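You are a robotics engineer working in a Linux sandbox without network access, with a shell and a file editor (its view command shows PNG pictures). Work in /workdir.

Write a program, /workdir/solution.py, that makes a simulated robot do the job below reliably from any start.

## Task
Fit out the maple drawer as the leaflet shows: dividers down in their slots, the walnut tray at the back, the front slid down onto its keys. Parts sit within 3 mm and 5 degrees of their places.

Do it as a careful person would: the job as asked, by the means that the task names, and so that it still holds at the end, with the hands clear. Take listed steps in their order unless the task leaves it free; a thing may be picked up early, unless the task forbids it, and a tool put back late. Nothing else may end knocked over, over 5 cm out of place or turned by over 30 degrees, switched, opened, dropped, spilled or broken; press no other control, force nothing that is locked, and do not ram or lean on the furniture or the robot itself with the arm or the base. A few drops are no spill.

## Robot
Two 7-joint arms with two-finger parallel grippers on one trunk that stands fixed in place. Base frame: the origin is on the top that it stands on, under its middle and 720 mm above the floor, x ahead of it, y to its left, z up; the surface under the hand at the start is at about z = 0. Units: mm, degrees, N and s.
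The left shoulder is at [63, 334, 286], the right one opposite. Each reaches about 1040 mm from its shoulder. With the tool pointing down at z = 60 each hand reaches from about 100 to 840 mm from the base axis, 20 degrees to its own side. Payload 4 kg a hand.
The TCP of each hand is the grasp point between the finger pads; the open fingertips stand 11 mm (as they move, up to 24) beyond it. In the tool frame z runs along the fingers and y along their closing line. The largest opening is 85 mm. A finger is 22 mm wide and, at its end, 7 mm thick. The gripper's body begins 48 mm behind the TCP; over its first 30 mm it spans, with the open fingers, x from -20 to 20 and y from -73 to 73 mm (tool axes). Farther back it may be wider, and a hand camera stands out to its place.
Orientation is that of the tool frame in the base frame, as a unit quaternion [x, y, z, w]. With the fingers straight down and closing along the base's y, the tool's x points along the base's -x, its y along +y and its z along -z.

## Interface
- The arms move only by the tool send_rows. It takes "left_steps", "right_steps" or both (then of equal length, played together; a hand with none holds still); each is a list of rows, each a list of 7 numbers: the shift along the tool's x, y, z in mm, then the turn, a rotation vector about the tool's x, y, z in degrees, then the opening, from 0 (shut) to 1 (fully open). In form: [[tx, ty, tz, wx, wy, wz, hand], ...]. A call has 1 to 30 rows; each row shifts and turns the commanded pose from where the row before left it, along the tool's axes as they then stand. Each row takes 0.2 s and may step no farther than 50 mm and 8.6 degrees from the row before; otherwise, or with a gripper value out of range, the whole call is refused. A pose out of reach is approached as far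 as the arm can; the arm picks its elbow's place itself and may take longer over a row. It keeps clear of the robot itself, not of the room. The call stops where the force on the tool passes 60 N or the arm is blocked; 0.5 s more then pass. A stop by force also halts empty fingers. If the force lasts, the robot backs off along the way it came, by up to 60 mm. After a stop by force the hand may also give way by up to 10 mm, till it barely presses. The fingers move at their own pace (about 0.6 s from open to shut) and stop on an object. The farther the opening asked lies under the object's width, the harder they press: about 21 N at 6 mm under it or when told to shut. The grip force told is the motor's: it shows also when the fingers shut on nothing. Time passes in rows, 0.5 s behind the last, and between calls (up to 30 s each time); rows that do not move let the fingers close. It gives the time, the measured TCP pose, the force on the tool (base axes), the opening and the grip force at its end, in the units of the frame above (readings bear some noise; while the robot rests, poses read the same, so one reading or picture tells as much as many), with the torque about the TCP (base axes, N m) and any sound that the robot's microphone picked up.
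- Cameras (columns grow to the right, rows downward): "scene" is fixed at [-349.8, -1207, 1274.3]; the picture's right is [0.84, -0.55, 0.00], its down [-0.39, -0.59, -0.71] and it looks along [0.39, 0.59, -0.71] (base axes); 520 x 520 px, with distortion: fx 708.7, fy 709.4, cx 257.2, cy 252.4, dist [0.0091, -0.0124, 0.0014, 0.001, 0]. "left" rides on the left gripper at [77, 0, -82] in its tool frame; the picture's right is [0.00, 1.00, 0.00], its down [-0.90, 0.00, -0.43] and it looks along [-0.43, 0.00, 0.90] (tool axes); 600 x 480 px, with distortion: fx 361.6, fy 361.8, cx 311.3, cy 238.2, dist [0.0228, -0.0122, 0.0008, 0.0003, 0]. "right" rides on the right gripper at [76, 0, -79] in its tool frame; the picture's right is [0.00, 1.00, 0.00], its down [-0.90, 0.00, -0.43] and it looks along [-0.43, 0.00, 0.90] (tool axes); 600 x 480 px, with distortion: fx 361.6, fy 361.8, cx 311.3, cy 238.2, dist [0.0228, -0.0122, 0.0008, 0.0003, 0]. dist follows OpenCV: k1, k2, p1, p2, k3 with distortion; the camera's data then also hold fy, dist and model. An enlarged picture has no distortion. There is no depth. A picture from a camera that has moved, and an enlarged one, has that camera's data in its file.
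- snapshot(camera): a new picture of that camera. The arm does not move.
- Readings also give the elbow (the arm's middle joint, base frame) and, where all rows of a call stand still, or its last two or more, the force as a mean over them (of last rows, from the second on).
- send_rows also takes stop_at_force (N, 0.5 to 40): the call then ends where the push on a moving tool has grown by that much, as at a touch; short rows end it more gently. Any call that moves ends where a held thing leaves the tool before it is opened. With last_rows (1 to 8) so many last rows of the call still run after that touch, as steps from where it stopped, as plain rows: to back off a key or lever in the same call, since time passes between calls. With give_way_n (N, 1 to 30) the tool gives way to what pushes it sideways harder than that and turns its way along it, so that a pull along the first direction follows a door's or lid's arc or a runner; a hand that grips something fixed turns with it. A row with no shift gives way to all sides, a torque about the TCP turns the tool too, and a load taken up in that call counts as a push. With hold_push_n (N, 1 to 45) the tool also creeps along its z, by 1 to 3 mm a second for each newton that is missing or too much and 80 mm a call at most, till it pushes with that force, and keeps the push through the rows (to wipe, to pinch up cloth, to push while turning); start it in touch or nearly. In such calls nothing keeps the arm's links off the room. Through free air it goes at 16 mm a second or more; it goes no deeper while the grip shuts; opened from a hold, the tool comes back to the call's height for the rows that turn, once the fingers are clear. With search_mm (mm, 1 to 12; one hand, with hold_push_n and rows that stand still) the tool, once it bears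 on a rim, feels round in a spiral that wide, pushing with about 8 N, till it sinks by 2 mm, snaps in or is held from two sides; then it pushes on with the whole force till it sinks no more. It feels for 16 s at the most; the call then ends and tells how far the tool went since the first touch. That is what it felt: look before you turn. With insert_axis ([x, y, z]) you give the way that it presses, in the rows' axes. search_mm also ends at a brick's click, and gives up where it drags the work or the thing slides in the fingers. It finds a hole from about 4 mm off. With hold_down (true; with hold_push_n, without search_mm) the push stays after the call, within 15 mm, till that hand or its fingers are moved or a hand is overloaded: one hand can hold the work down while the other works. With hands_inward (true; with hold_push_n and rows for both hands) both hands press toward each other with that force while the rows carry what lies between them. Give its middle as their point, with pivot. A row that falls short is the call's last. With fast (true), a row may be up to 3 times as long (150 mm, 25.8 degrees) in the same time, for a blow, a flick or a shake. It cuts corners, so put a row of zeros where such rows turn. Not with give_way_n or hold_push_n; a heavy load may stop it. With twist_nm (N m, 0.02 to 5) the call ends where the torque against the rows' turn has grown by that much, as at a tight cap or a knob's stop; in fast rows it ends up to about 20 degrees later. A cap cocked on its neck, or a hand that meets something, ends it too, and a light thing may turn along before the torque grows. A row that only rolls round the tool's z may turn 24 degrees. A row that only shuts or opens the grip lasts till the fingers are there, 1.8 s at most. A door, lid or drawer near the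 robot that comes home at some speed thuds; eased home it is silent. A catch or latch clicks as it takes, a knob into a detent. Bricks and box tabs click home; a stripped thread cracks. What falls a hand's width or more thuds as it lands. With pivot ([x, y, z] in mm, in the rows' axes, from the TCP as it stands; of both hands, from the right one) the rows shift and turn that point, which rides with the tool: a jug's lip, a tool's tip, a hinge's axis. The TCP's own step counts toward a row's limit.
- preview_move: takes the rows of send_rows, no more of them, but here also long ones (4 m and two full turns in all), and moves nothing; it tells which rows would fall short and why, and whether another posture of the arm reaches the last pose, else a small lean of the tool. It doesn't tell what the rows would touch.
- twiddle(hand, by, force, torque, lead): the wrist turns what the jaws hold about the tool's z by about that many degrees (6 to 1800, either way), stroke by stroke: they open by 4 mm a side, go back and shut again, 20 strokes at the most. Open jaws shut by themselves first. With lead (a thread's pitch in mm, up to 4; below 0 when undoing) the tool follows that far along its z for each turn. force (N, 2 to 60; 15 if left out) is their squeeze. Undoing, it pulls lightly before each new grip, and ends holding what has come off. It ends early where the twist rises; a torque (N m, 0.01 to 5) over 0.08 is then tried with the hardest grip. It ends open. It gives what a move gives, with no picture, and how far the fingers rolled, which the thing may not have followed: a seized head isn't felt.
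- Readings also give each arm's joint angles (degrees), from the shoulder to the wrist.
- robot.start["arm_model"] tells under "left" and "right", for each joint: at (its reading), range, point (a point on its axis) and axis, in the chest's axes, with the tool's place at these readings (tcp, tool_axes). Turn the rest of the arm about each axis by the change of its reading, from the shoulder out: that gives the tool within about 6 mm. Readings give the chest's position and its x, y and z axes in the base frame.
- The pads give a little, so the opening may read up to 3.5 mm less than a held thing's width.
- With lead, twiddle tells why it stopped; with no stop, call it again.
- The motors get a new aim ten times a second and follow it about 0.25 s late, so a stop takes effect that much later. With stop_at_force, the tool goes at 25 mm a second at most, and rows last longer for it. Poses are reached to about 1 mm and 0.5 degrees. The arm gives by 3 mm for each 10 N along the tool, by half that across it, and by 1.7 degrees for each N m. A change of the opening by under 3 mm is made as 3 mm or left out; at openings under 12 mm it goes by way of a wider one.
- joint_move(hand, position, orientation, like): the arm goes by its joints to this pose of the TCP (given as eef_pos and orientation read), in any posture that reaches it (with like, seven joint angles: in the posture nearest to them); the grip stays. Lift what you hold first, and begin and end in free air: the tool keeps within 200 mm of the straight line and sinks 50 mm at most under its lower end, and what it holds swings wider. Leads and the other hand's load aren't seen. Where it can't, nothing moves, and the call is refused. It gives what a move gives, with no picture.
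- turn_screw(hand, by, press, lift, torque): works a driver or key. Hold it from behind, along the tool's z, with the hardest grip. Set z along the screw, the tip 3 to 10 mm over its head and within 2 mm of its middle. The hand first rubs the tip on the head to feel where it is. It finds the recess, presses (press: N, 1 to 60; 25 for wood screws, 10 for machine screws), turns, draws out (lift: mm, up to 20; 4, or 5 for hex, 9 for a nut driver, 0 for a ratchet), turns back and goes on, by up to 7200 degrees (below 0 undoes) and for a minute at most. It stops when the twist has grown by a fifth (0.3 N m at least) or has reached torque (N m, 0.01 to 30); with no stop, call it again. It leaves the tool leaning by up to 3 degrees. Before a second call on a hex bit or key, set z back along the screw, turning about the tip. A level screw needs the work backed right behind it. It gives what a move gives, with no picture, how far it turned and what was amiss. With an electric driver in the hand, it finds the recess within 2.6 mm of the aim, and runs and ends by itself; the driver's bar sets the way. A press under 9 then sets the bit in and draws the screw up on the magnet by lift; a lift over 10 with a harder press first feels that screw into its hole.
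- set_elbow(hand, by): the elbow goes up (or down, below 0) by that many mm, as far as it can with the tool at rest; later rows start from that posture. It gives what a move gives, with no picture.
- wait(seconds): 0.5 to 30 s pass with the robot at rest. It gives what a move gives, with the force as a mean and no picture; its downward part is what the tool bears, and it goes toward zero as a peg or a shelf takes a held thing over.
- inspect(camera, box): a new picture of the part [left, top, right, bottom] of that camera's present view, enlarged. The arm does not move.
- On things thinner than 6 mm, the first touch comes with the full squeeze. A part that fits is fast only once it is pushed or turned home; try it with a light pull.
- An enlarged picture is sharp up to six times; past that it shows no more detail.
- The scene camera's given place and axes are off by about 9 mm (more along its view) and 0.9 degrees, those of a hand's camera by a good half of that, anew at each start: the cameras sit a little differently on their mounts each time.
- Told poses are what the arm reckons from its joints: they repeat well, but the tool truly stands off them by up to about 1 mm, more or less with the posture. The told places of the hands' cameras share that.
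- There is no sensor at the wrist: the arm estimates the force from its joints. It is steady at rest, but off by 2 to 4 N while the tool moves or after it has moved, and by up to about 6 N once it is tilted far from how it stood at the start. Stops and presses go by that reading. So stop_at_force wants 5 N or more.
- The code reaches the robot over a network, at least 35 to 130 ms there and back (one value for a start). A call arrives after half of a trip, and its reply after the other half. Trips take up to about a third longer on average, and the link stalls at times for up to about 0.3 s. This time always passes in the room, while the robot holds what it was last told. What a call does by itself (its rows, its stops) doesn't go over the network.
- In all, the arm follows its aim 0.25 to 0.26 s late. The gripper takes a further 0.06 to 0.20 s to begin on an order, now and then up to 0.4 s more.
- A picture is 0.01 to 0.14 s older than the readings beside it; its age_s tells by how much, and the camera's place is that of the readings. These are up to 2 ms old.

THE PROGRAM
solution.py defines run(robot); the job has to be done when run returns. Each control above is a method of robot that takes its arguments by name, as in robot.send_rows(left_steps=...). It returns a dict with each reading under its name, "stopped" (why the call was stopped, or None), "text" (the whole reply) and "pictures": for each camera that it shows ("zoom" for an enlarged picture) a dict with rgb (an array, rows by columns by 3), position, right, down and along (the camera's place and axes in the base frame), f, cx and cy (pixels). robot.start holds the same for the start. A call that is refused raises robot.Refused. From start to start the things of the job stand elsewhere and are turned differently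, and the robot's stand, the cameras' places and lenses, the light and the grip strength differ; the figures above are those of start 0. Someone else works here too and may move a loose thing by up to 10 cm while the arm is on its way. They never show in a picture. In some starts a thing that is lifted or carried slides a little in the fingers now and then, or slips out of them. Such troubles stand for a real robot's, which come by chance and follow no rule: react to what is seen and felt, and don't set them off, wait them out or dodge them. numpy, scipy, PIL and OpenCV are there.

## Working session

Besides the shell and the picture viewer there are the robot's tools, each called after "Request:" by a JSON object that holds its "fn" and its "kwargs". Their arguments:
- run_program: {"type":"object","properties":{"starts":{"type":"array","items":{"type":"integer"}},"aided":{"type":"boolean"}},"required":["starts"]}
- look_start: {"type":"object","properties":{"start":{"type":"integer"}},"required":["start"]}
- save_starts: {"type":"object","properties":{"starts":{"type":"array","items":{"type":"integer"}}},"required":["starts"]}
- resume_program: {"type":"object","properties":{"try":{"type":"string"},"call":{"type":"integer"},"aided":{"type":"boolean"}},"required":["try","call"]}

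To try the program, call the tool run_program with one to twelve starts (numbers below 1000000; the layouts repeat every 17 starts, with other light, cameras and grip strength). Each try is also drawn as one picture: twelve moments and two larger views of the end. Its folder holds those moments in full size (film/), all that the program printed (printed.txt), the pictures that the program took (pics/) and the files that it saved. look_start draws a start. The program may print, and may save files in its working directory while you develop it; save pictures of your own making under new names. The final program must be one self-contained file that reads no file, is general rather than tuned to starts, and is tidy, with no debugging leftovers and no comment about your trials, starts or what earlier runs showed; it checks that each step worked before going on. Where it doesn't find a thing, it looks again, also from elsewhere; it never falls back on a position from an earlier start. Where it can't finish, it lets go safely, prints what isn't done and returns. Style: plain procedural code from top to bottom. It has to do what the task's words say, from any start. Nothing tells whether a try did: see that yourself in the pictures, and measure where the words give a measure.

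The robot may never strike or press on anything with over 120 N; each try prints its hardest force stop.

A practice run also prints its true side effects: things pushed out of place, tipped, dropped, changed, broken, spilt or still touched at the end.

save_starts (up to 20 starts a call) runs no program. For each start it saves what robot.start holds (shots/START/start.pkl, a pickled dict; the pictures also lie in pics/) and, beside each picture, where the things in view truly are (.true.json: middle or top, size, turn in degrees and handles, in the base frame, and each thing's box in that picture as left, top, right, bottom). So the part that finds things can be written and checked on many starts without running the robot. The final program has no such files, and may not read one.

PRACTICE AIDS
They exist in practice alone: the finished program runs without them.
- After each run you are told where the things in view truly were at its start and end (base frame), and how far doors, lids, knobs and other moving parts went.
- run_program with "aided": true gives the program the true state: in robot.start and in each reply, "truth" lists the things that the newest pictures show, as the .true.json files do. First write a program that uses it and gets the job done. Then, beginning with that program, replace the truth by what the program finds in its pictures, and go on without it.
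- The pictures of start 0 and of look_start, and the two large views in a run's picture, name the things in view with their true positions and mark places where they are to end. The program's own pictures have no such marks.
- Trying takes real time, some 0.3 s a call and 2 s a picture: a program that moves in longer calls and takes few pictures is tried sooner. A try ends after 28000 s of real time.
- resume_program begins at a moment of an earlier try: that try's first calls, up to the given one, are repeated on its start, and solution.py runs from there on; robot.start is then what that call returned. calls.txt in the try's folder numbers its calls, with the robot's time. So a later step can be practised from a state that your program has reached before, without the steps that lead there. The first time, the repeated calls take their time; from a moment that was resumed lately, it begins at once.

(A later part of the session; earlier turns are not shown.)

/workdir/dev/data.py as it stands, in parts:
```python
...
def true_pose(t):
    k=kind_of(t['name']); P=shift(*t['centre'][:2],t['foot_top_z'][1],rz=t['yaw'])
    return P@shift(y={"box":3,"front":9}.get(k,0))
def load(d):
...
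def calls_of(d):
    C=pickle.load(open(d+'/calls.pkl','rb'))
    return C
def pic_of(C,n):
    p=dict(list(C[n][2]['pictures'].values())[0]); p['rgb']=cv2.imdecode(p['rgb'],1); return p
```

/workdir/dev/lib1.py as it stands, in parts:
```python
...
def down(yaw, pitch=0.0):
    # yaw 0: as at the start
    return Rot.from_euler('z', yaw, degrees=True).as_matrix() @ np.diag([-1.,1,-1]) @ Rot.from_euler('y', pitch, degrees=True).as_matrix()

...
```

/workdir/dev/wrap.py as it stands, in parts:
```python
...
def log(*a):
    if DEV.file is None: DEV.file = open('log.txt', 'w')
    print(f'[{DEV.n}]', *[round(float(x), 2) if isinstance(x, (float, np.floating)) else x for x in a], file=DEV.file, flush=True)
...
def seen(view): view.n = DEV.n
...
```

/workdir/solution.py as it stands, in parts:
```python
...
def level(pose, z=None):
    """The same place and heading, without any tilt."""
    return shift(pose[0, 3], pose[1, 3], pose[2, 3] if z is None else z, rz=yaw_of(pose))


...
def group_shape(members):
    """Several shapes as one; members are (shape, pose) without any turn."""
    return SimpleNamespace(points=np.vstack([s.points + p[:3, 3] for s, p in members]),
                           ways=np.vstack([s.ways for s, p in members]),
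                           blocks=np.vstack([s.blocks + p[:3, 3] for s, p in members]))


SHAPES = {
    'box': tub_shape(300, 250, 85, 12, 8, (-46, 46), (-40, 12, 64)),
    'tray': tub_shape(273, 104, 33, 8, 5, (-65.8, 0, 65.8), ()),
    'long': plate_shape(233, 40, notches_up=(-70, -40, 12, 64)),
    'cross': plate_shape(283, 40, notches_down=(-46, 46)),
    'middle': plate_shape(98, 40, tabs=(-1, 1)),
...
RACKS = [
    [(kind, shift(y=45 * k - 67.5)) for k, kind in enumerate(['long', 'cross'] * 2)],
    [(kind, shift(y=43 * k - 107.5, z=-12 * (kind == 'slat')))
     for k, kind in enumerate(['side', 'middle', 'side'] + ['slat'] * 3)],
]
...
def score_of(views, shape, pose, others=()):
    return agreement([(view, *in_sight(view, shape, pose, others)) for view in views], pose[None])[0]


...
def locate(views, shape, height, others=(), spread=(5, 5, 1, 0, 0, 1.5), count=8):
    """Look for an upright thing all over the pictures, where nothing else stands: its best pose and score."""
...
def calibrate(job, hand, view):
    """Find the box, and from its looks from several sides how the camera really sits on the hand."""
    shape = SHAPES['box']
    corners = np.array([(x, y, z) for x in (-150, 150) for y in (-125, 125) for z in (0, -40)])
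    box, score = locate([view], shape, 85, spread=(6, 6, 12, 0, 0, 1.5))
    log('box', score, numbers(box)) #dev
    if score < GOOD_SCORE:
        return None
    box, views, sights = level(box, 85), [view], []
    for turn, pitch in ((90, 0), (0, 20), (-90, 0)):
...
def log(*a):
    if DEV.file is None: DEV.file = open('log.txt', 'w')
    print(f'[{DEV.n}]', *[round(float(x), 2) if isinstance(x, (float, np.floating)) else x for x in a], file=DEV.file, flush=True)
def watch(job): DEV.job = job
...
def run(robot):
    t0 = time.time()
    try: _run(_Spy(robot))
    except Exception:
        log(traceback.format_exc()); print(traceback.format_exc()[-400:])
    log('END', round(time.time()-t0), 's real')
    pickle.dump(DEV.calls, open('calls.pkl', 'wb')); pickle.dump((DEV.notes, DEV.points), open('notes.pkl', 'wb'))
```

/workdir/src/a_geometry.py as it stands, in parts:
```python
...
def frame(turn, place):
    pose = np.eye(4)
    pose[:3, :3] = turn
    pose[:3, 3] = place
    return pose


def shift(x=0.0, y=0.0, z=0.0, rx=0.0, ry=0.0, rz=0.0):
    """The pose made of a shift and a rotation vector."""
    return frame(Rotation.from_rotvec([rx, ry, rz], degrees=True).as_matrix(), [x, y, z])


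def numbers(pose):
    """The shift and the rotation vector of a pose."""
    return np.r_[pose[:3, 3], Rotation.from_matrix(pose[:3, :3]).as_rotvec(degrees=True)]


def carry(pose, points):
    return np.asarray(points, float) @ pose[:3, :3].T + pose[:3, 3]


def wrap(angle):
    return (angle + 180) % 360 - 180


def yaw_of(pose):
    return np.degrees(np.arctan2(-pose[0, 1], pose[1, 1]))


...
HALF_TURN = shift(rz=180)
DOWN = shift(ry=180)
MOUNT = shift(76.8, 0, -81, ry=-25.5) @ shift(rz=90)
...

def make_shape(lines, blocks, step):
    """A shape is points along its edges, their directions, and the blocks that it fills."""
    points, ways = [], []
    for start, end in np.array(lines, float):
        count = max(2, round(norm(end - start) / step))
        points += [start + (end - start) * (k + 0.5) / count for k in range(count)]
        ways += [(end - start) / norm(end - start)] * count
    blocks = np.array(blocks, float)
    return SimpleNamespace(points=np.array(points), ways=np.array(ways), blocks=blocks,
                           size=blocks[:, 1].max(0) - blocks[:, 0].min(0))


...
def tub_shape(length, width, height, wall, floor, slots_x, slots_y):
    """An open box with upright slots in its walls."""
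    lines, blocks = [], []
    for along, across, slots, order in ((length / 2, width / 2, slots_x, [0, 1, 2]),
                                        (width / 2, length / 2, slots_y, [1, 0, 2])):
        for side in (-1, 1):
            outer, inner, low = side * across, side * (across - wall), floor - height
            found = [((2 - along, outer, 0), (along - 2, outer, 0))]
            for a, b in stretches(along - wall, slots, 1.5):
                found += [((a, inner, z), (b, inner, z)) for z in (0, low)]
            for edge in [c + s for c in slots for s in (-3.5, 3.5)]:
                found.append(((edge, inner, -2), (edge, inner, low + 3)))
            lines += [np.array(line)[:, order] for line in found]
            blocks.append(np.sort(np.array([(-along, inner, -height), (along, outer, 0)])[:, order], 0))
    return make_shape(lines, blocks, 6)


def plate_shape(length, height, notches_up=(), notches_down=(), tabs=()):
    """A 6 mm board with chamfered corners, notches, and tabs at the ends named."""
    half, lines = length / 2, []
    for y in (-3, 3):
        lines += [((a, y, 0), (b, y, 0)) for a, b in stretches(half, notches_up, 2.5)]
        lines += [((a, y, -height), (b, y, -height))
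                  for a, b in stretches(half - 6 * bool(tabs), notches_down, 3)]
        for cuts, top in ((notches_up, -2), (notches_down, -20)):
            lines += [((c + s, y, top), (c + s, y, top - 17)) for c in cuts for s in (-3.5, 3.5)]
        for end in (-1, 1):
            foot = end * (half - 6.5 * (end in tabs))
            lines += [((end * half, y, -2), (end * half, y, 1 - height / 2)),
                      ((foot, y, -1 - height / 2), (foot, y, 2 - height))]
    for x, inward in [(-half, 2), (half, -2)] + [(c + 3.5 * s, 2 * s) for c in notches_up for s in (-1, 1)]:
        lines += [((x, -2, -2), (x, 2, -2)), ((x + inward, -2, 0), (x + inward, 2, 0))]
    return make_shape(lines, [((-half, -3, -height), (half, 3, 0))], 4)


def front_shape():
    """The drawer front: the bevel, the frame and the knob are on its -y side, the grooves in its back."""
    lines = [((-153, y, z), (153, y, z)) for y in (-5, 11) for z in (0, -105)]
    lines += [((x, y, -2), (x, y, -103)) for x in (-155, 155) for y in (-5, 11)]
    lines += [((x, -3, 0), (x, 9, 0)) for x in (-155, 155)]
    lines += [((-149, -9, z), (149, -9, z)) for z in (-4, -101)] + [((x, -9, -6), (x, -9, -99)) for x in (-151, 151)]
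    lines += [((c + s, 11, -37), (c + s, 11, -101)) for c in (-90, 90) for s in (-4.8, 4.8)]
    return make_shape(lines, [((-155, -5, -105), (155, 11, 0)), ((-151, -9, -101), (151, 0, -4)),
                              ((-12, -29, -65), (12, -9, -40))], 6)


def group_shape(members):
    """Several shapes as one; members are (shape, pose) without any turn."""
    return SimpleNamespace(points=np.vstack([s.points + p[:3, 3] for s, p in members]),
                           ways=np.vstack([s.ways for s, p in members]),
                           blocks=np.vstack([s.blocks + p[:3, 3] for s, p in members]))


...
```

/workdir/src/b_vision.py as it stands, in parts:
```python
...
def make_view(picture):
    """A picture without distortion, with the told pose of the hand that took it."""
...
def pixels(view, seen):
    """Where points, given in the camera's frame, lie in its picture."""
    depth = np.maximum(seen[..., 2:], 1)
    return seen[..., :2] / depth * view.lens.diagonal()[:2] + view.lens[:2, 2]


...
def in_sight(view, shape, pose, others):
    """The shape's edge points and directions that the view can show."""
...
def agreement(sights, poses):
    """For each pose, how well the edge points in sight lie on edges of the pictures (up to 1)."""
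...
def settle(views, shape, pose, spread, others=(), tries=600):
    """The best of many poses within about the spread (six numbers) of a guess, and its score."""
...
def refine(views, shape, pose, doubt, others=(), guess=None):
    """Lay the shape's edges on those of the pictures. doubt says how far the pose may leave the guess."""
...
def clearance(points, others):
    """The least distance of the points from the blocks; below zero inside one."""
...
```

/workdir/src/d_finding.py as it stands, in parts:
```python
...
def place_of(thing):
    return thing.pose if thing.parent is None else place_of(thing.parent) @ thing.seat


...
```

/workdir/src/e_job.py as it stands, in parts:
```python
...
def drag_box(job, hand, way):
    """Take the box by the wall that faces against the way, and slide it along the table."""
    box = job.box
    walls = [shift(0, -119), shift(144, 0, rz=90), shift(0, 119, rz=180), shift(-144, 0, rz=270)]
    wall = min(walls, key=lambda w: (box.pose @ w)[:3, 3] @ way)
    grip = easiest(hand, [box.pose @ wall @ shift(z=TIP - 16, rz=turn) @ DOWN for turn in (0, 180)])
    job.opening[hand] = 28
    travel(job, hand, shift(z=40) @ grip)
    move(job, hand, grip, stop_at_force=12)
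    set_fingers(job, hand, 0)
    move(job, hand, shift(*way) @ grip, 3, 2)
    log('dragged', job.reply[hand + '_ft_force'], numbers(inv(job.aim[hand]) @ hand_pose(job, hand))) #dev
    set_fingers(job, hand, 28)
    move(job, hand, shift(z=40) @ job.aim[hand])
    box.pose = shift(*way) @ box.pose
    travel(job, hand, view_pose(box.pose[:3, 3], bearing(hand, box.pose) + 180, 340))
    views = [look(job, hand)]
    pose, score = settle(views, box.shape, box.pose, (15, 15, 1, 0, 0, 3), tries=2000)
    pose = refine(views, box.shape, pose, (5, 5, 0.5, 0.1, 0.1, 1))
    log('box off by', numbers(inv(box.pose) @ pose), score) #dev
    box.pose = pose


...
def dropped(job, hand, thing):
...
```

```bash
cd /workdir; cp -r src /tmp/src_v1; python3 - <<'E'
s=open('src/a_geometry.py').read()
s=s.replace('''def make_shape(lines, blocks, step):
    """A shape is points along its edges, their directions, and the blocks that it fills."""
    points, ways = [], []
    for start, end in np.array(lines, float):
        count = max(2, round(norm(end - start) / step))
        points += [start + (end - start) * (k + 0.5) / count for k in range(count)]
        ways += [(end - start) / norm(end - start)] * count
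    blocks = np.array(blocks, float)
    return SimpleNamespace(points=np.array(points), ways=np.array(ways), blocks=blocks,
                           size=blocks[:, 1].max(0) - blocks[:, 0].min(0))
''','''def make_shape(lines, blocks, step, size=None):
    """A shape is points along its edges, their directions, the blocks that it fills and its size."""
    points, ways = [], []
    for start, end in np.array(lines, float):
        count = max(2, round(norm(end - start) / step))
        points.append(start + np.outer((np.arange(count) + 0.5) / count, end - start))
        ways.append(np.tile((end - start) / norm(end - start), (count, 1)))
    return SimpleNamespace(points=np.vstack(points), ways=np.vstack(ways), blocks=np.array(blocks, float),
                           size=np.array(size, float))


def corners_of(blocks):
    return np.array([corner for block in blocks for corner in product(*np.transpose(block))], float)


def block_shape(blocks, step):
    """The twelve edges of each block."""
    lines = [(corners[a], corners[a + bit]) for corners in corners_of(blocks).reshape(-1, 8, 3)
             for bit in (1, 2, 4) for a in range(8) if not a & bit]
    return make_shape(lines, blocks, step)
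''')
s=s.replace("    return make_shape(lines, blocks, 6)\n","""    blocks.append(((-length / 2, -width / 2, -height), (length / 2, width / 2, floor - height)))
    return make_shape(lines, blocks, 6, (length, width, height))
""")
s=s.replace("(half, 3, 0))], 4)","(half, 3, 0))], 4, (length, 6, height))")
old=s[s.index('def front_shape'):s.index('def group_shape')]
new='''def front_shape():
    """The drawer front: the bevel, the frame and the knob are on its -y side, the grooves in its back."""
    lines = [((-153, y, z), (153, y, z)) for y in (-8, 8) for z in (0, -105)]
    lines += [((x, y, -2), (x, y, -103)) for x in (-155, 155) for y in (-8, 8)]
    lines += [((x, -6, 0), (x, 6, 0)) for x in (-155, 155)]
    lines += [((-149, -12, z), (149, -12, z)) for z in (-4, -101)]
    lines += [((x, -12, -6), (x, -12, -99)) for x in (-151, 151)]
    lines += [((c + s, 8, -37), (c + s, 8, -101)) for c in (-90, 90) for s in (-4.8, 4.8)]
    rim = [(11 * np.cos(a), -30, 11 * np.sin(a) - 52.5) for a in np.radians(range(0, 361, 30))]
    blocks = [((-155, -8, -105), (155, 8, 0)), ((-151, -12, -101), (151, 0, -4)), ((-8, -32, -60), (8, -12, -45))]
    return make_shape(lines + list(zip(rim, rim[1:])), blocks, 6, (310, 16, 105))


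'''
s=s.replace(old,new)
open('src/a_geometry.py','w').write(s)

s=open('src/b_vision.py').read()
s+='''

def without_known(view, others):
    """The view with the edges of known things wiped out."""
    keep = np.ones(view.image.shape[:2], np.uint8)
    for blocks, place in others:
        points, _ = in_sight(view, block_shape(blocks, 1.5), place, others)
        keep[tuple(np.round(pixels(view, carry(inv(view.eye) @ place, points))).astype(int).T[::-1])] = 0
    keep = cv2.erode(keep, np.ones((3, 3)))
    return SimpleNamespace(**{**vars(view), 'field': view.field * keep[..., None], 'keep': keep})


def edges_in_space(views, spot, count):
    """Straight edges near a spot that the views agree on, as pairs of ends, the best first."""
    heights, shares = np.arange(0, 150, 2.0), np.linspace(0.05, 0.95, 7, dtype=np.float32)[:, None]
    found = []
    for view in views:
        eye = view.eye[:3, 3]
        for ends in cv2.createLineSegmentDetector().detect(np.uint8(15 * view.image.mean(2)))[0].reshape(-1, 2, 2):
            rays = np.c_[ends, [1, 1]] @ inv(view.lens).T @ view.eye[:3, :3].T
            trace = np.clip(ends[0] + shares * (ends[1] - ends[0]), 0, np.array(view.keep.shape[::-1]) - 1).astype(int)
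            if norm(ends[1] - ends[0]) < 18 or rays[:, 2].max() > -0.3 or view.keep[trace[:, 1], trace[:, 0]].mean() < 0.5:
                continue
            places = eye + rays[:, None] * ((heights - eye[2]) / rays[:, 2:])[..., None]
            if norm(places.mean((0, 1))[:2] - spot[:2]) > 240:
                continue
            total = 0
            for other in views:
                if other is not view:
                    first, last = pixels(other, carry(inv(other.eye), places)).astype(np.float32)
                    run = (last - first[:, None]).reshape(-1, 1, 2)
                    field = cv2.remap(other.field, np.repeat(first, len(last), 0)[:, None] + shares * run,
                                      None, cv2.INTER_LINEAR).mean(1)
                    dx, dy = run[:, 0].T
                    total += (field[:, 0] * (dy * dy - dx * dx) - field[:, 1] * 2 * dx * dy) / (dx * dx + dy * dy + 1)
            low, high = divmod(total.argmax(), len(heights))
            found.append((total.max() * norm(ends[1] - ends[0]) ** 0.3, places[0, low], places[1, high]))
    edges = []
    for _, start, end in sorted(found, key=lambda entry: -entry[0]):
        if len(edges) < count and all(norm(np.cross([start - a, end - a], b - a), axis=1).max() > 1.5 * norm(b - a)
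                                      for a, b in edges):
            edges.append((start, end))
    return edges


def flips(shape):
    """The four ways in which a part fills the same space."""
    middle = shift(z=-shape.size[2] / 2)
    return [middle @ turn @ inv(middle) for turn in (np.eye(4), HALF_TURN, DOWN, DOWN @ HALF_TURN)]


def locate_anyhow(views, shape, spot, others, solids):
    """Look for a part that may lie in any way, by trying it along each unknown edge: its pose and score."""
    length, width, height = shape.size
    bare = [without_known(view, others) for view in views]
    hull = block_shape([((-length / 2, -width / 2, -height), (length / 2, width / 2, 0))], length / 11)
    sights = [(view, hull.points, hull.ways) for view in bare]
    rolls = np.array([shift(rx=roll) @ shift(y=side * width / 2) for roll in range(0, 360, 3) for side in (-1, 1)])
    guesses = []
    for start, end in edges_in_space(bare, spot, 40):
        way = (end - start) / norm(end - start)
        line = frame(Rotation.align_vectors([way], [[1, 0, 0]])[0].as_matrix(), (start + end) / 2)
        play = abs(length - norm(end - start)) / 2
        poses = np.vstack([line @ shift(x) @ rolls for x in np.linspace(-play, play, 3 + min(8, int(play / 4)))])
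        scores = agreement(sights, poses)
        for k in np.argsort(-scores)[:12]:
            if clearance(carry(poses[k], hull.points), solids) > -5:
                guesses.append((scores[k], poses[k]))
                break
    found = [settle(bare, shape, pose, (8, 1.5, 1.5, 4, 1.5, 1.5), others, 400)
             for _, pose in sorted(guesses, key=lambda entry: -entry[0])[:10]]
    found = [settle(bare, shape, pose @ flip, (5, 1, 1, 3, 0.7, 0.7), others, 400)
             for pose, _ in sorted(found, key=lambda entry: -entry[1])[:3] for flip in flips(shape)]
    found = [entry for entry in found if clearance(carry(entry[0], hull.points), solids) > -3]
    pose, score = max(found + [(np.eye(4), 0.0)], key=lambda entry: entry[1])
    return refine(views, shape, pose, (2, 2, 2, 3, 2, 2), others), score
'''
open('src/b_vision.py','w').write(s)
E
sed -i 's/"front":9/"front":12/' dev/data.py
cat > src/c_motion.py <<'E'


# ---------------------------------------------------------------- moving

SIDE = {'left': 1, 'right': -1}
OTHER = {'left': 'right', 'right': 'left'}


def tip(opening):
    """How far the fingertips stand beyond the TCP."""
    return 24.7 - (opening - 10.7) ** 2 / 405


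def gripper_outline(opening):
    """Points on the outside of the gripper, its camera and the wrist, in the tool's frame."""
    half, end = opening / 2, tip(opening)
    edge = np.array([(11, half, end), (11, half + 7, end), (11, half + 7, end - 5.5), (11, half + 13.5, end - 6.5),
                     (11, half + 13.5, end - 37.5), (14, half + 29, end - 43), (14, half + 30.5, end - 47),
                     (14, 62 + half / 4, -63), (38, 45, -110), (45, 45, -220)])
    edge = np.vstack([np.linspace(a, b, 2 + int(min(8, norm(b - a) / 4))) for a, b in zip(edge, edge[1:])])
    points = [edge * [x, y, 1] for x in (-1, -0.5, 0, 0.5, 1) for y in (-1, 1)]
    camera = [(x, y, -60) for x in np.linspace(50, 100, 6) for y in np.linspace(-45, 45, 10)]
    return np.vstack(points + [camera])


def gripper_blocks(opening):
    """The blocks that the gripper and the wrist fill, in the tool's frame; the camera's is the last."""
    half, end = opening / 2, tip(opening)
    blocks = [((-38, -45, -160), (38, 45, -48)), ((-48, -48, -330), (48, 48, -160))]
    for reach, inner, outer, back, ahead in ((11.5, half - 0.8, half + 14, end - 39, end + 1),
                                             (16, half - 1, half + 36, end - 64, end - 37),
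                                             (20, 0, 65 + half / 4, -85, end - 62)):
        blocks += [((-reach, inner, back), (reach, outer, ahead)), ((-reach, -outer, back), (reach, -inner, ahead))]
    return np.array(blocks + [((38, -45, -130), (100, 45, -60))], float)


def reading(job, hand):
    return frame(Rotation.from_quat(job.reply[hand + '_orientation']).as_matrix(), job.reply[hand + '_eef_pos'])


def hand_pose(job, hand):
    """The hand's last reading, less the steady offset between readings and the camera's told place."""
    pose, offset = reading(job, hand), np.mean(job.offsets[hand][-6:], 0)
    return frame(shift(0, 0, 0, *offset[3:])[:3, :3] @ pose[:3, :3], pose[:3, 3] + offset[:3])


def between(start, end, step=48.0):
    """Poses on the straight way from start to end, a row apart, without the start."""
    spin = numbers(inv(start) @ end)[3:]
    way = end[:3, 3] - start[:3, 3]
    count = int(max(1, np.ceil(norm(way) / step), np.ceil(norm(spin) / 8.4)))
    return [frame(start[:3, :3] @ shift(0, 0, 0, *(spin * k / count))[:3, :3], start[:3, 3] + way * k / count)
            for k in range(1, count + 1)]


def follow(job, hand, poses, step=48.0, **options):
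    """Send the hand through the poses. Tells whether it went all the way."""
    poses = [pose for a, b in zip([job.aim[hand]] + poses, poses) for pose in between(a, b, step)]
    job.parked.discard(hand)
    for first in range(0, len(poses), 30):
        chain = [job.aim[hand]] + poses[first:first + 30]
        rows = [[*map(float, numbers(inv(a) @ b)), job.opening[hand] / 85] for a, b in zip(chain, chain[1:])]
        job.reply = job.robot.send_rows(**{hand + '_steps': rows}, **options)
        job.aim[hand] = chain[-1]
        if job.reply['stopped'] or 'out of reach' in job.reply['text']:
            log('STOP', (job.reply['stopped'] or '')[:75], [l[:150] for l in job.reply['text'].split('\n') if 'reach' in l or 'meet' in l]) #dev
            job.aim[hand] = hand_pose(job, hand)
            return False
    return True


def move(job, hand, target, step=48.0, rest=0, **options):
    return follow(job, hand, [target] * (1 + rest), step, **options)


def set_fingers(job, hand, opening):
    job.opening[hand] = opening
    move(job, hand, job.aim[hand], rest=1)
    return job.reply[hand + '_opening']


def shoulder(hand):
    return np.array([60.0, SIDE[hand] * 330.0, 286.0])


def bearing(hand, spot):
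    way = spot - shoulder(hand)
    return np.degrees(np.arctan2(way[1], way[0]))


def posture(hand, pose):
    """The arm at this pose with its elbow up: wrist from shoulder, elbow height, wrist bend and turn."""
    wrist = pose[:3, 3] - 309.5 * pose[:3, 2] - shoulder(hand)
    span = min(max(norm(wrist), 120), 734)
    rise = np.arctan2(wrist[2], norm(wrist[:2])) + np.arccos((421 ** 2 + span ** 2 - 314 ** 2) / (842 * span))
    elbow = 421 * np.append(np.cos(rise) * wrist[:2] / norm(wrist[:2]), np.sin(rise))
    forearm = (wrist - elbow) @ pose[:3, :3]
    return SimpleNamespace(wrist=wrist, elbow=elbow[2] + 286, turn=np.degrees(np.arctan2(forearm[1], forearm[0])),
                           bend=np.degrees(np.arctan2(norm(forearm[:2]), forearm[2])))


def strain(hand, pose):
    """Zero where the arm is at ease; grows as the pose nears or passes the ends of its joints."""
    arm = posture(hand, pose)
    excess = [256 - norm(arm.wrist), norm(arm.wrist) - 715, 150 - norm(arm.wrist[:2]), 140 - arm.wrist[2] - 286,
              2 * (arm.bend - 110), 15 - arm.bend, (abs(arm.turn) - 145) / 4, 3 * (abs(arm.turn) - 166)]
    return sum(value for value in excess if value > 0)


def easiest(hand, poses):
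    return min(poses, key=lambda pose: strain(hand, pose) + abs(posture(hand, pose).turn) / 100)


def within_reach(hand, pose):
    """The pose, moved level toward the shoulder or away from it as far as the arm needs."""
    wrist = posture(hand, pose).wrist
    near, far = np.sqrt(np.maximum(np.array([266, 718]) ** 2 - wrist[2] ** 2, 160 ** 2))
    return shift(*(wrist[:2] * (np.clip(norm(wrist[:2]), near, far) / norm(wrist[:2]) - 1))) @ pose


def heading(pose):
    """How far a hand is turned about the upright, whatever its lean."""
    return np.degrees(np.arctan2(-pose[1, 0] - pose[0, 1], pose[1, 1] - pose[0, 0]))


def route(job, hand, target, spin, power):
    """Poses to the target: up, across above all things, and down. A high power rights the hand on the way."""
    start, load = job.aim[hand], job.load[hand]
    tops = [carry(place_of(t), corners_of(t.shape.blocks))[:, 2].max() for t in job.things if not t.lifted]
    safe = max(tops + [85]) + 15 if len(load) else 150
    points = np.vstack([load, gripper_outline(job.opening[hand])])
    ends = [shift(z=max(0, safe - carry(pose, points)[:, 2].min())) @ pose for pose in (start, target)]
    leans = [numbers(shift(rz=-heading(pose)) @ pose @ DOWN)[3:] for pose in ends]
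    way = ends[1][:3, 3] - ends[0][:3, 3]
    count = max(norm(way) / (30 if len(load) else 45), np.hypot(spin, power * norm(leans[1] - leans[0])) / 7.5)
    poses = []
    for part in np.linspace(0, 1, int(count) + 2):
        lean = leans[0] * (1 - part) ** power + leans[1] * part ** power
        pose = shift(*(ends[0][:3, 3] + way * part), rz=heading(start) + spin * part) @ shift(0, 0, 0, *lean) @ DOWN
        placed = carry(pose, points)
        pose[2, 3] += max(0, safe - placed[:, 2].min())
        if len(load) and np.ptp(load, axis=0).max() > 200:
            pose[0, 3] = np.clip(pose[0, 3], 290, 400)
        poses.append(within_reach(hand, pose))
    return [within_reach(hand, ends[0])] + poses + [within_reach(hand, ends[1]), target]


def travel(job, hand, target):
    """Go to a pose by the way that suits the wrist best, and bring the elbow back up."""
    spin = wrap(heading(target) - heading(job.aim[hand]))
    routes = [route(job, hand, target, turn, power) for turn in (spin, spin - np.copysign(360, spin)) for power in (1, 3)]
    poses = min(routes, key=lambda poses: len(poses) + sum(strain(hand, pose) for pose in poses))
    arrived = follow(job, hand, poses + [target] * 2)
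    log('travel', hand, target[:3, 3].round(), round(heading(target)), arrived, job.reply[hand + '_joint angles'], round(posture(hand, target).turn)) #dev
    sag = posture(hand, job.aim[hand]).elbow - job.reply[hand + '_elbow'][2]
    if sag > 25 and not job.reply['stopped']:
        job.reply = job.robot.set_elbow(hand=hand, by=float(sag))
        log('elbow', sag, job.reply[hand + '_joint angles'], job.reply['stopped']) #dev
        arrived = arrived or move(job, hand, target, rest=2)
    return arrived


def tool_pose(x, y, z, yaw, pitch=0.0):
    """Fingers down; at yaw 180 the camera is on the far side of the hand."""
    return shift(x, y, z, rz=yaw) @ DOWN @ shift(ry=pitch)


def view_pose(spot, yaw, distance, pitch=0.0):
    """The hand's pose that has the spot a little above the middle of its picture."""
    pose = tool_pose(0, 0, 0, yaw, pitch)
    pose[:3, 3] = spot - carry(pose @ MOUNT, distance * np.array([0, -0.15, 0.99]))
    return pose


def park(job, hand):
    """Take a hand to the side, where its camera sees the box's walls and what is carried over it aslant."""
    if hand not in job.parked:
        box = shift(350) if job.box is None else job.box.pose
        ways = {x: np.degrees(np.arctan2(box[1, 3] - SIDE[hand] * 570, box[0, 3] - x)) for x in (200, 300, 400, 500)}
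        x = min(ways, key=lambda x: abs((ways[x] - yaw_of(box)) % 90 - 45))
        job.opening[hand] = 85
        travel(job, hand, tool_pose(x, SIDE[hand] * 570, 300, ways[x], -32))
        job.parked.add(hand)


def look(job, hand, window=None):
    """A view from the hand's camera where it stands, enlarged if a window of pixels is given."""
    if window is None:
        view = make_view(job.robot.snapshot(camera=hand)['pictures'][hand])
    else:
        view = make_view(job.robot.inspect(camera=hand, box=window)['pictures']['zoom'])
    told = reading(job, hand)
    job.offsets[hand].append(np.r_[view.hand[:3, 3] - told[:3, 3], numbers(view.hand @ inv(told))[3:]])
    job.aim[hand] = view.hand
    view.blockers = [(gripper_blocks(job.reply[hand + '_opening'])[:-1], view.hand),
                     (gripper_blocks(job.reply[OTHER[hand] + '_opening']), job.aim[OTHER[hand]])]
    view.told, view.eye = view.eye, view.eye @ job.mount[hand]
    seen(view, hand) #dev
    return view
E
python3 - <<'E'
exec(open('/workdir/dev/data.py').read())
C=calls_of('/workdir/runs/012_start22')
for n in range(1,len(C)):
    if C[n][0]=='inspect':
        p=pic_of(C,n); print(C[n][1],{k:v for k,v in p.items() if k!='rgb'}); q=pic_of(C,n-4); print({k:v for k,v in q.items() if k!='rgb'}); break
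print(C[168][2]['text'][-420:])
E
```

```text
{'camera': 'left', 'box': [211, 150, 411, 310]} {'position': array([430.9, 149.7, 131.5]), 'right': array([ 0., -1.,  0.]), 'down': array([-0.9 , -0.  ,  0.43]), 'along': array([-0.43, -0.  , -0.9 ]), 'f': 1083.8, 'cx': 300.9, 'cy': 263.9, 'age_s': 0.074}
{'position': array([430.5, 148.5, 241.4]), 'right': array([-0.01, -1.  ,  0.  ]), 'down': array([-0.9 ,  0.01,  0.43]), 'along': array([-0.43, -0.  , -0.9 ]), 'f': 361.6, 'cx': 311.3, 'cy': 238.2, 'fy': 361.8, 'dist': array([ 0.02, -0.01,  0.  ,  0.  ,  0.  ]), 'model': 'radial', 'age_s': 0.069}
 34.2
right_joint angles: [86.4, 10.6, 134.2, 145.1, -25.3, 53.5, 139.5]
right_elbow: [80.9, -248.8, 699.0]
right hand out of reach, approached as far as the arm can: row 6 (row 6: joint 4 at its end (1 is at the shoulder); short by 14.0 mm and 3.0 degrees)
right joints allow a turn about the tool's z of: [240.0, -40.0]
chest position: [-0.1, 0.0, 285.8]
chest axes: [[1.0, 0.0, 0.0], [0.0, 1.0, 0.0], [0.0, 0.0, 1.0]]
```

```bash
cd /workdir; python3 - <<'E'
s=open('src/c_motion.py').read()
head=s[s.index('def tip('):s.index('def reading(')]
mid=s[s.index('def between('):s.index('def follow(')]
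new='''

# ---------------------------------------------------------------- moving

'''+head+'''def new_hand(name, side):
    """A hand's pose is the one last commanded; mount is how its camera really sits."""
    return SimpleNamespace(name=name, side=side, shoulder=np.array([60.0, side * 330, 286]), parent=None,
                           pose=np.eye(4), opening=85, mount=np.eye(4), offsets=[np.zeros(6)], parked=False)


def place_of(thing):
    """A thing's pose is given in the frame of its parent: the hand or the part that bears it, if any."""
    return thing.pose if thing.parent is None else place_of(thing.parent) @ thing.pose


def put(thing, place):
    thing.pose = place if thing.parent is None else inv(place_of(thing.parent)) @ place


def obstacles(job, *but):
    return [(t.shape.blocks, place_of(t)) for t in job.things if not t.lost and all(t is not b for b in but)]


def load_of(job, hand):
    """The corners of what a hand carries, in the tool's frame."""
    return [corner for t in job.things if t.parent is hand for corner in carry(t.pose, corners_of(t.shape.blocks))]


def told(job, hand, name):
    return job.reply[f'{hand.name}_{name}']


def told_pose(job, hand):
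    return frame(Rotation.from_quat(told(job, hand, 'orientation')).as_matrix(), told(job, hand, 'eef_pos'))


def measured(job, hand):
    """The hand's last reading, less the steady offset between readings and the camera's told place."""
    pose, offset = told_pose(job, hand), np.mean(hand.offsets[-6:], 0)
    return frame(shift(0, 0, 0, *offset[3:])[:3, :3] @ pose[:3, :3], pose[:3, 3] + offset[:3])


'''+mid+'''def follow(job, hand, poses, step=48.0, **options):
    """Send the hand through the poses. Tells whether it went all the way."""
    poses = [pose for a, b in zip([hand.pose] + poses, poses) for pose in between(a, b, step)]
    hand.parked = False
    for first in range(0, len(poses), 30):
        chain = [hand.pose] + poses[first:first + 30]
        rows = [[*map(float, numbers(inv(a) @ b)), hand.opening / 85] for a, b in zip(chain, chain[1:])]
        job.reply = job.robot.send_rows(**{hand.name + '_steps': rows}, **options)
        hand.pose = chain[-1]
        if job.reply['stopped'] or 'out of reach' in job.reply['text']:
            log('STOP', (job.reply['stopped'] or '')[:75], [l[:150] for l in job.reply['text'].split('\\n') if 'reach' in l or 'meet' in l]) #dev
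            hand.pose = measured(job, hand)
            return False
    return True


def move(job, hand, target, step=48.0, rest=0, **options):
    return follow(job, hand, [target] * (1 + rest), step, **options)


def set_fingers(job, hand, opening):
    hand.opening = opening
    move(job, hand, hand.pose, rest=1)


def bearing(hand, spot):
    way = spot - hand.shoulder
    return np.degrees(np.arctan2(way[1], way[0]))


'''+s[s.index('def posture('):s.index('def route(')].replace('shoulder(hand)','hand.shoulder')+'''def route(job, hand, target, spin, power):
    """Poses to the target: up, across above all things, and down. A high power rights the hand on the way."""
    start, load = hand.pose, load_of(job, hand)
    standing = [t for t in job.things if not t.lost and t.parent is not hand and t.parent is not hand.other]
    safe = max([carry(place_of(t), corners_of(t.shape.blocks))[:, 2].max() + 15 for t in standing] + [100 if load else 150])
    points = np.vstack(load + [gripper_outline(hand.opening)])
    ends = [shift(z=max(0, safe - carry(pose, points)[:, 2].min())) @ pose for pose in (start, target)]
    leans = [numbers(shift(rz=-heading(pose)) @ pose @ DOWN)[3:] for pose in ends]
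    way = ends[1][:3, 3] - ends[0][:3, 3]
    count = max(norm(way) / (30 if load else 45), np.hypot(spin, power * norm(leans[1] - leans[0])) / 7.5)
    poses = []
    for part in np.linspace(0, 1, int(count) + 2):
        lean = leans[0] * (1 - part) ** power + leans[1] * part ** power
        pose = shift(*(ends[0][:3, 3] + way * part), rz=heading(start) + spin * part) @ shift(0, 0, 0, *lean) @ DOWN
        placed = carry(pose, points)
        pose[2, 3] += max(0, safe - placed[:, 2].min())
        if load and np.ptp(load, axis=0).max() > 200 and abs(spin) + norm(way) > 60:
            pose[0, 3] = np.clip(pose[0, 3], 290, 400)
        poses.append(within_reach(hand, pose))
    return [within_reach(hand, ends[0])] + poses + [within_reach(hand, ends[1]), target]


def travel(job, hand, target):
    """Go to a pose by the way that suits the wrist best, and bring the elbow back up."""
    spin = wrap(heading(target) - heading(hand.pose))
    routes = [route(job, hand, target, turn, power) for turn in (spin, spin - np.copysign(360, spin)) for power in (1, 3)]
    poses = min(routes, key=lambda poses: len(poses) + sum(strain(hand, pose) for pose in poses))
    arrived = follow(job, hand, poses + [target] * 2)
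    log('travel', hand.name, target[:3, 3].round(), round(heading(target)), arrived, told(job, hand, 'joint angles'), round(posture(hand, target).turn)) #dev
    sag = posture(hand, hand.pose).elbow - told(job, hand, 'elbow')[2]
    if sag > 25 and not job.reply['stopped']:
        job.reply = job.robot.set_elbow(hand=hand.name, by=float(sag))
        log('elbow', sag, told(job, hand, 'joint angles'), job.reply['stopped']) #dev
        arrived = arrived or move(job, hand, target, rest=2)
    return arrived


'''+s[s.index('def tool_pose('):s.index('def park(')]+'''def park(job, hand):
    """Take a hand to the side, from where its camera sees aslant what is carried over the box."""
    if not hand.parked:
        box = job.box.pose
        ways = {x: np.degrees(np.arctan2(box[1, 3] - hand.side * 570, box[0, 3] - x)) for x in (200, 300, 400, 500)}
        x = min(ways, key=lambda x: abs((ways[x] - yaw_of(box)) % 90 - 45))
        if not load_of(job, hand):
            hand.opening = 85
        travel(job, hand, tool_pose(x, hand.side * 570, 300, ways[x], -32))
        hand.parked = True


def look(job, hand, spot=None):
    """A view from the hand's camera where it stands, enlarged about a spot if one is given."""
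    if spot is None:
        view = make_view(job.robot.snapshot(camera=hand.name)['pictures'][hand.name])
    else:
        seen = carry(inv(hand.pose @ MOUNT), spot)
        left, top = np.clip(360 * seen[:2] / seen[2] + [150, 120], 0, [300, 240]).astype(int).tolist()
        view = make_view(job.robot.inspect(camera=hand.name, box=[left, top, left + 300, top + 240])['pictures']['zoom'])
    reading = told_pose(job, hand)
    hand.offsets.append(np.r_[view.hand[:3, 3] - reading[:3, 3], numbers(view.hand @ inv(reading))[3:]])
    hand.pose = view.hand
    view.blockers = [(gripper_blocks(told(job, hand, 'opening'))[:-1], hand.pose),
                     (gripper_blocks(told(job, hand.other, 'opening')), hand.other.pose)]
    view.told, view.eye = view.eye, view.eye @ hand.mount
    note(view, hand) #dev
    return view
'''
open('src/c_motion.py','w').write(new)
E
cat > src/d_finding.py <<'E'


# ---------------------------------------------------------------- finding the things

GOOD_SCORE = 0.42
TABLE = (np.array([[(-900, -1500, -90), (1500, 1500, 0)]], float), np.eye(4))
LEAFLET = (np.array([[(x, -380, 0), (800, 350, z)] for x, z in ((580, 80), (615, 170), (655, 270))], float), np.eye(4))
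RACK_BASES = [np.array([[(-half, -end, -46), (half, end, -40)], [(-half, -end, -46), (12 - half, end, -26)],
                        [(half - 12, -end, -46), (half, end, -26)]] + stand, float)
              for half, end, stand in ((65, 90, [[(-65, 114, -46), (65, 154, -26)]]), (25, 129, []))]
TABLE_SPOTS = [np.array([x, y, 40.0]) for y in range(-500, 501, 200) for x in (250, 450)]


def new_thing(job, kind, pose, lost=False):
    thing = SimpleNamespace(kind=kind, shape=SHAPES[kind], pose=pose, parent=None, lost=lost, seated=False)
    job.things.append(thing)
    return thing


def middle_of(thing):
    return carry(place_of(thing), [0, 0, -thing.shape.size[2] / 2])


def free_hand(job, spot):
    """The empty hand on the side of the spot, with the other one out of its way."""
    hand = min(job.hands, key=lambda hand: (bool(load_of(job, hand)), -hand.side * spot[1]))
    park(job, hand.other)
    hand.opening = 85
    return hand


def survey(job, hand, x, y):
    travel(job, hand, tool_pose(x, y, 490, 180))
    return look(job, hand)


def look_around(job, hand, spot, distance):
    """Views of a spot from four sides."""
    views = []
    for turn, pitch in ((90, 0), (0, 0), (0, 30), (-90, 0)):
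        yaw = bearing(hand, spot) + 180 + hand.side * turn
        travel(job, hand, within_reach(hand, view_pose(spot, yaw, distance, pitch)))
        views.append(look(job, hand))
    return views


def refit(job, views, thing, spread, doubt):
    """Fit a thing anew near where it is taken to be, and give the score. A poor fit changes nothing."""
    guess, others = place_of(thing), obstacles(job, thing)
    pose, score = settle(views, thing.shape, guess, spread, others, 600 + 60 * int(max(spread)))
    pose = refine(views, thing.shape, pose, doubt, others, guess)
    log('refit', thing.kind, round(score, 2), numbers(inv(guess) @ pose)) #dev
    show(views[-1], [(thing.shape, pose, others)], thing.kind) #dev
    if score > GOOD_SCORE - 0.07:
        put(thing, pose)
    return score


def still_there(job, views, thing):
    """Follow a thing that may have been pushed along the table; it is lost if its place shows empty."""
    others = obstacles(job, thing)
    shown = sum(len(in_sight(view, thing.shape, place_of(thing), others)[0]) for view in views)
    if not thing.lost and shown > 0.15 * len(thing.shape.points) * len(views):
        thing.lost = refit(job, views, thing, (12, 12, 0.5, 0, 0, 2), (9, 9, 0.5, 0.1, 0.1, 2)) < GOOD_SCORE
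    return not thing.lost


def calibrate(job, hand, view):
    """Find the box, and from its looks from several sides how the camera really sits on the hand."""
    shape = SHAPES['box']
    corners = corners_of([((-150, -125, -40), (150, 125, 0))])
    box, score = locate([view], shape, 85, spread=(6, 6, 12, 0, 0, 1.5))
    log('box', score, numbers(box)) #dev
    if score < GOOD_SCORE:
        return False
    box, sights = level(box, 85), []
    views = look_around(job, hand, box[:3, 3], 340)
    for view in views:
        pose, _ = settle([view], shape, box, (20, 20, 14, 1, 1, 2), tries=3000)
        pose, _ = settle([view], shape, pose, (4, 4, 6, 1.5, 1.5, 0.7))
        sights.append(inv(view.eye) @ refine([view], shape, pose, (20, 20, 20, 3, 3, 3)))

    def misfit(guess):
        mount, place = shift(*guess[:6]), box @ shift(*guess[6:])
        gaps = [(carry(view.told @ mount @ sight, corners) - carry(place, corners)).ravel() * 300 / sight[2, 3]
                for view, sight in zip(views, sights)]
        return np.concatenate(gaps + [guess[:3] / 20, guess[3:6] / 2, guess[8:11] * [1.0, 4, 4]])

    result = least_squares(misfit, np.zeros(12))
    log('calib', hand.name, result.x, result.fun.std()) #dev
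    if result.fun.std() > 0.6:
        return False
    hand.mount = shift(*result.x[:6])
    box = box @ shift(*result.x[6:])
    for view in views:
        view.eye = view.told @ hand.mount
    job.box.pose = max((box, box @ HALF_TURN), key=lambda pose: score_of(views, shape, pose))
    job.box.lost = False
    return True


def find_box(job, hand):
    """Find the box again after it was moved."""
    old = job.box.pose
    for dx, dy in ((0, 0), (0, 90), (0, -90), (-90, 0)):
        spot = old[:3, 3] + [dx, dy, 0]
        travel(job, hand, within_reach(hand, view_pose(spot, bearing(hand, spot) + 180, 480)))
        views = [look(job, hand)]
        carried = [(t.shape.blocks, place_of(t)) for t in job.things if t.parent is hand]
        pose, score = locate(views, job.box.shape, 85, carried)
        log('BOX again', score, numbers(inv(old) @ pose)) #dev
        if score > GOOD_SCORE - 0.07:
            job.box.pose, job.box.lost = min((pose, pose @ HALF_TURN), key=lambda pose: -pose[:3, 0] @ old[:3, 0]), False
            if still_there(job, views, job.box):
                return
    raise RuntimeError('the box is not to be seen')


def find_rack(job, hand, number, view):
    """Find a rack by the parts that stand in it, and take a closer look at it."""
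    members = RACKS[number]
    group = group_shape([(SHAPES[kind], place) for kind, place in members])
    others = obstacles(job)
    pose, score = locate([view], group, 46, others)
    log('rack', score, numbers(pose)) #dev
    if score < GOOD_SCORE - 0.07:
        return False
    views = []
    for turn in (90, -90):
        travel(job, hand, easiest(hand, [view_pose(pose[:3, 3], yaw_of(pose) + turn + a, 320) for a in (-60, -30, 0, 30, 60)]))
        views.append(look(job, hand))
    pose, score = max((settle(views, group, pose @ turn, (3, 3, 2, 0, 0, 1), others) for turn in (np.eye(4), HALF_TURN)),
                      key=lambda entry: entry[1])
    if score < GOOD_SCORE:
        return False
    pose = refine(views, group, pose, (5, 5, 1, 0.1, 0.1, 1), others)
    log('rack', score, numbers(pose)) #dev
    for kind, place in members:
        new_thing(job, kind, pose @ place)
    job.racks.append((RACK_BASES[number], pose))
    return True


def search(job, thing):
    """Look for a lost part around where it was last, then farther and farther off."""
    last = middle_of(thing) * [1, 1, 0] + [0, 0, 40]
    spots = [last] + sorted(TABLE_SPOTS, key=lambda spot: norm(spot - last))
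    for _ in range(len(spots)):
        spot = spots.pop(0)
        hand = free_hand(job, spot)
        views = look_around(job, hand, spot, 330)
        for other in job.things:
            if other.kind in ('box', 'tray', 'front') and other.parent is None:
                still_there(job, views, other)
        if job.box.lost:
            find_box(job, hand)
        others = obstacles(job)
        pose, score = locate_anyhow(views, thing.shape, spot, others + job.racks, others + [TABLE])
        log('SEARCH', thing.kind, score, numbers(pose)); searched(job, views, thing, spot, pose, score) #dev
        if score > GOOD_SCORE - 0.07:
            thing.pose = pose
            if norm(middle_of(thing)[:2] - spot[:2]) < 110:
                thing.lost = False
                return
            spots.insert(0, middle_of(thing) * [1, 1, 0] + [0, 0, 40])
    raise RuntimeError(f'a {thing.kind} part is not to be seen')


def take_stock(job):
    """Each hand finds the box, and then the rack and the loose part on its side."""
    for hand, number, kind, height in zip(job.hands[::-1], (1, 0), ('tray', 'front'), (33, 107)):
        park(job, hand.other)
        if not any(calibrate(job, hand, survey(job, hand, x, hand.side * y))
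                   for x, y in ((480, 90), (480, 0), (400, 0), (520, -80), (400, 180))):
            raise RuntimeError('the box is not to be seen')
        for x, y in ((490, 420), (490, 280), (420, 520), (400, 350), (520, 150)):
            view = survey(job, hand, x, hand.side * y)
            if find_rack(job, hand, number, view):
                break
        else:
            raise RuntimeError('a rack is not to be seen')
        pose, score = locate([view], SHAPES[kind], height, obstacles(job), (5, 5, 4, 0, 0, 1.5))
        log(kind, score, numbers(pose)) #dev
        search(job, new_thing(job, kind, pose if score > GOOD_SCORE else job.racks[-1][1], lost=True))
E
cat > src/e_taking.py <<'E'


# ---------------------------------------------------------------- taking a part

def holds(thing):
    """Where the fingers can take a part: a pose on it (z inward, y across), the width there, offsets, depths."""
    length, width, height = thing.shape.size
    offsets = np.arange(8, length / 2 - 9, 8 if length < 100 else 16)
    offsets = np.r_[0, offsets, -offsets]
    if thing.kind == 'tray':
        return [(shift(y=y) @ DOWN, 8, offsets, range(10, 22, 2)) for y in (-48, 48)]
    if thing.kind == 'front':
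        found = [(shift(0, -32, -52.5, rx=-90) @ shift(rz=turn), 22, [0], (14, 10)) for turn in range(0, 180, 30)]
        edge, width, depths = shift(y=-3), 22, (14, 22, 30)
    else:
        found = [(shift(0, 3 * side, -height / 2, rx=90 * side), height, offsets, (5, 10)) for side in (-1, 1)]
        edge, depths = np.eye(4), range(10, 22, 2)
    return found + [(edge @ DOWN, width, offsets, depths), (edge @ shift(z=-height), width, offsets, depths[::2])] + [
        (edge @ shift(end * length / 2, 0, -height / 2, ry=-90 * end), width, [0], depths[::2]) for end in (-1, 1)]


def grips(thing):
    """Ways to take a part as it lies, the best first. Only a grip on its top, near the middle, is fit to seat it."""
    place, found = place_of(thing), []
    leans = {lean: shift(ry=lean) for lean in range(-60, 61, 5)}
    for hold, width, offsets, depths in holds(thing):
        _, across, inward = -(place @ hold)[2, :3]
        slope = -np.degrees(np.arctan2(across, inward)) if inward > -0.5 and abs(across) > 0.05 else 0
        for roll, lean, turn in product({0, *np.clip([slope / 2, slope], -35, 35)}, leans, (np.eye(4), HALF_TURN)):
            slant, finish = shift(rx=roll), turn @ leans[lean] @ shift(z=-tip(width))
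            tilt = np.degrees(np.arccos(np.clip(-(place @ hold @ slant @ finish)[2, 2], -1, 1)))
            if tilt > 70 or (abs(lean) > 25 and tilt > abs(lean) - 1):
                continue
            for offset, depth in product(offsets, depths):
                at, sunk = hold @ frame(np.eye(3), [offset, 0, 0]), frame(np.eye(3), [0, 0, depth]) @ finish
                fit = hold[2, 2] < -0.9 and abs(offset) <= min(40, thing.shape.size[0] / 4)
                cost = tilt / 4 + abs(lean) / 4 + abs(roll) / 2 - depth + (abs(offset) / 3 if fit else 45 + abs(abs(offset) - 36) / 2)
                deeper = frame(np.eye(3), [0, 0, width / 2 * abs(np.sin(np.radians(roll)))])
                found.append(SimpleNamespace(cost=cost, fit=fit, width=width, opening=width + 9 + abs(roll) / 3,
                                             reach=at @ slant @ deeper @ sunk, grip=at @ sunk))
    return sorted(found, key=lambda option: option.cost)


def way_back(pose):
    """The steepest way in which open fingers come off what they straddle."""
    way = np.array([0, 0, 1]) - pose[2, 1] * pose[:3, 1]
    return way / norm(way) if pose[2, 2] < -0.8 else -pose[:3, 2]


def seat_cost(job, hand, thing, grip, width, parent, seat):
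    """What it costs to seat a part that is held in this way; infinite where the hand has no room."""
    final = place_of(parent) @ seat @ shift(z=STOP_SHORT.get(thing.kind, 0)) @ grip
    room = clearance(carry(final, gripper_outline(width + 6)), obstacles(job, thing) + job.racks + [LEAFLET])
    effort = strain(hand, final) + strain(hand, shift(z=110) @ final) + abs(posture(hand, final).turn) / 100
    return effort + 5 * max(0, 3 - room) if room > 0.5 else np.inf


def choose_grip(job, hands, thing, parent, seats):
    """The hand and the grip that reach a part with ease and have room; None if there is none."""
    place = place_of(thing)
    others = obstacles(job) + job.racks + [TABLE, LEAFLET]
    if thing.parent is hands[0].other:
        others.append((gripper_blocks(told(job, thing.parent, 'opening')) + [[-2], [2]], thing.parent.pose))
    best, least = None, 150
    for option, hand in product(grips(thing), hands):
        pose = place @ option.reach
        total = option.cost + 6 * (hand.parked and not hand.other.parked)
        if option.cost > least:
            break
        total += 15 * sum(norm(pose - failed) < 9 for failed in job.failed)
        total += strain(hand, pose) + strain(hand, shift(*(110 * way_back(pose))) @ pose)
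        if total > least:
            continue
        outline = carry(pose, gripper_outline(option.opening))
        room = clearance(outline, others)
        if room < 0.5 or min(clearance(outline + gap * way_back(pose), others) for gap in (10, 25, 50)) < 0.5:
            continue
        total += 5 * max(0, 3 - room)
        if option.fit and total < least:
            total += min(60, *(seat_cost(job, hand, thing, option.grip, option.width, parent, seat) for seat in seats))
        if total < least:
            best, least = SimpleNamespace(hand=hand, **vars(option)), total
            best.note = f'room {room:.1f} turn {posture(hand, pose).turn:.0f}' #dev
    if best: log('grip', thing.kind, best.hand.name, 'fit' if best.fit else 'UNFIT', f'{best.cost:.0f}/{least:.0f} w {best.width}', numbers(DOWN @ best.grip @ shift(z=tip(best.width))).round(), best.note) #dev
    return best


def holding(job, hand, thing):
    """Whether the part is still between the fingers. If not, it is lost, and the hand rises."""
    if thing.parent is hand and told(job, hand, 'opening') < 2.5:
        log('DROPPED', thing.kind, hand.pose[:3, 3]) #dev
        let_go(job, hand, thing, 12)
        thing.lost = True
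    return thing.parent is hand


def let_go(job, hand, thing, opening):
    """Open the fingers and draw them off the part."""
    if thing.parent is hand:
        thing.pose, thing.parent = place_of(thing), None
    set_fingers(job, hand, opening)
    move(job, hand, shift(*(45 * way_back(hand.pose))) @ hand.pose, 15)


def pick(job, thing, plan):
    """Come near, look once more, feel the way down and shut the fingers. Tells whether they hold the part."""
    hand = plan.hand
    hand.opening = plan.opening
    pose = place_of(thing) @ plan.reach
    job.failed.append(pose)
    if not travel(job, hand, shift(*(110 * way_back(pose))) @ pose):
        return False
    axes = np.abs(place_of(thing)[:3, :3].T @ pose[:3, :3])
    doubt = np.r_[axes @ [0.7, 2, 0.3], axes @ [0.1, 0.05, 0.5]]
    if refit(job, [look(job, hand)], thing, 1.3 * doubt, doubt) < GOOD_SCORE - 0.07:
        return False
    pose = place_of(thing) @ plan.reach
    move(job, hand, shift(*(60 * way_back(pose))) @ pose)
    move(job, hand, pose, 5, 2, stop_at_force=10)
    if norm(measured(job, hand)[:3, 3] - pose[:3, 3]) < 4:
        set_fingers(job, hand, 0)
        log('closed', told(job, hand, 'opening'), told(job, hand, 'grip_force'), numbers(inv(pose) @ measured(job, hand)), told(job, hand, 'ft_force')) #dev
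        if abs(told(job, hand, 'opening') - plan.width) < 3.5:
            missed = numbers(inv(measured(job, hand)) @ pose) * [1, 0, 1, 0, 1, 0]
            thing.parent, thing.pose, thing.width = hand, shift(*missed) @ inv(plan.grip), plan.width
            job.failed.pop()
            return True
    let_go(job, hand, thing, plan.opening)
    return False


def lift(job, hand, thing):
    """Raise a part off what bears it, setting it level if it nearly is."""
    place = place_of(thing)
    corners = corners_of(thing.shape.blocks)
    aim = level(place) if place[2, 2] > 0.9 and abs(place[2, 1]) < 0.1 else place
    rise = 25 + (carry(place, corners) - carry(aim, corners))[:, 2].max()
    free = move(job, hand, shift(z=rise) @ aim @ inv(thing.pose), 5, stop_at_force=22)
    if holding(job, hand, thing) and not free:
        job.failed.append(hand.pose)
        let_go(job, hand, thing, thing.width + 9)
    return thing.parent is hand


def hand_over(job, thing, parent, seats):
    """Hold a part out, so that the other hand can take it by its top."""
    giver, taker = thing.parent, thing.parent.other
    centre = shift(z=thing.shape.size[2] / 2)

    def effort(place):
        first = place @ inv(thing.pose)
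        second = easiest(taker, [place @ shift(z=10, rz=turn) @ DOWN for turn in (0, 180)])
        wrists = [pose[:3, 3] - 310 * pose[:3, 2] for pose in (first, second)]
        return (strain(giver, first) + strain(taker, second) + strain(taker, second @ shift(z=-110))
                + max(0, 400 - giver.side * (wrists[0][1] - wrists[1][1])) / 10
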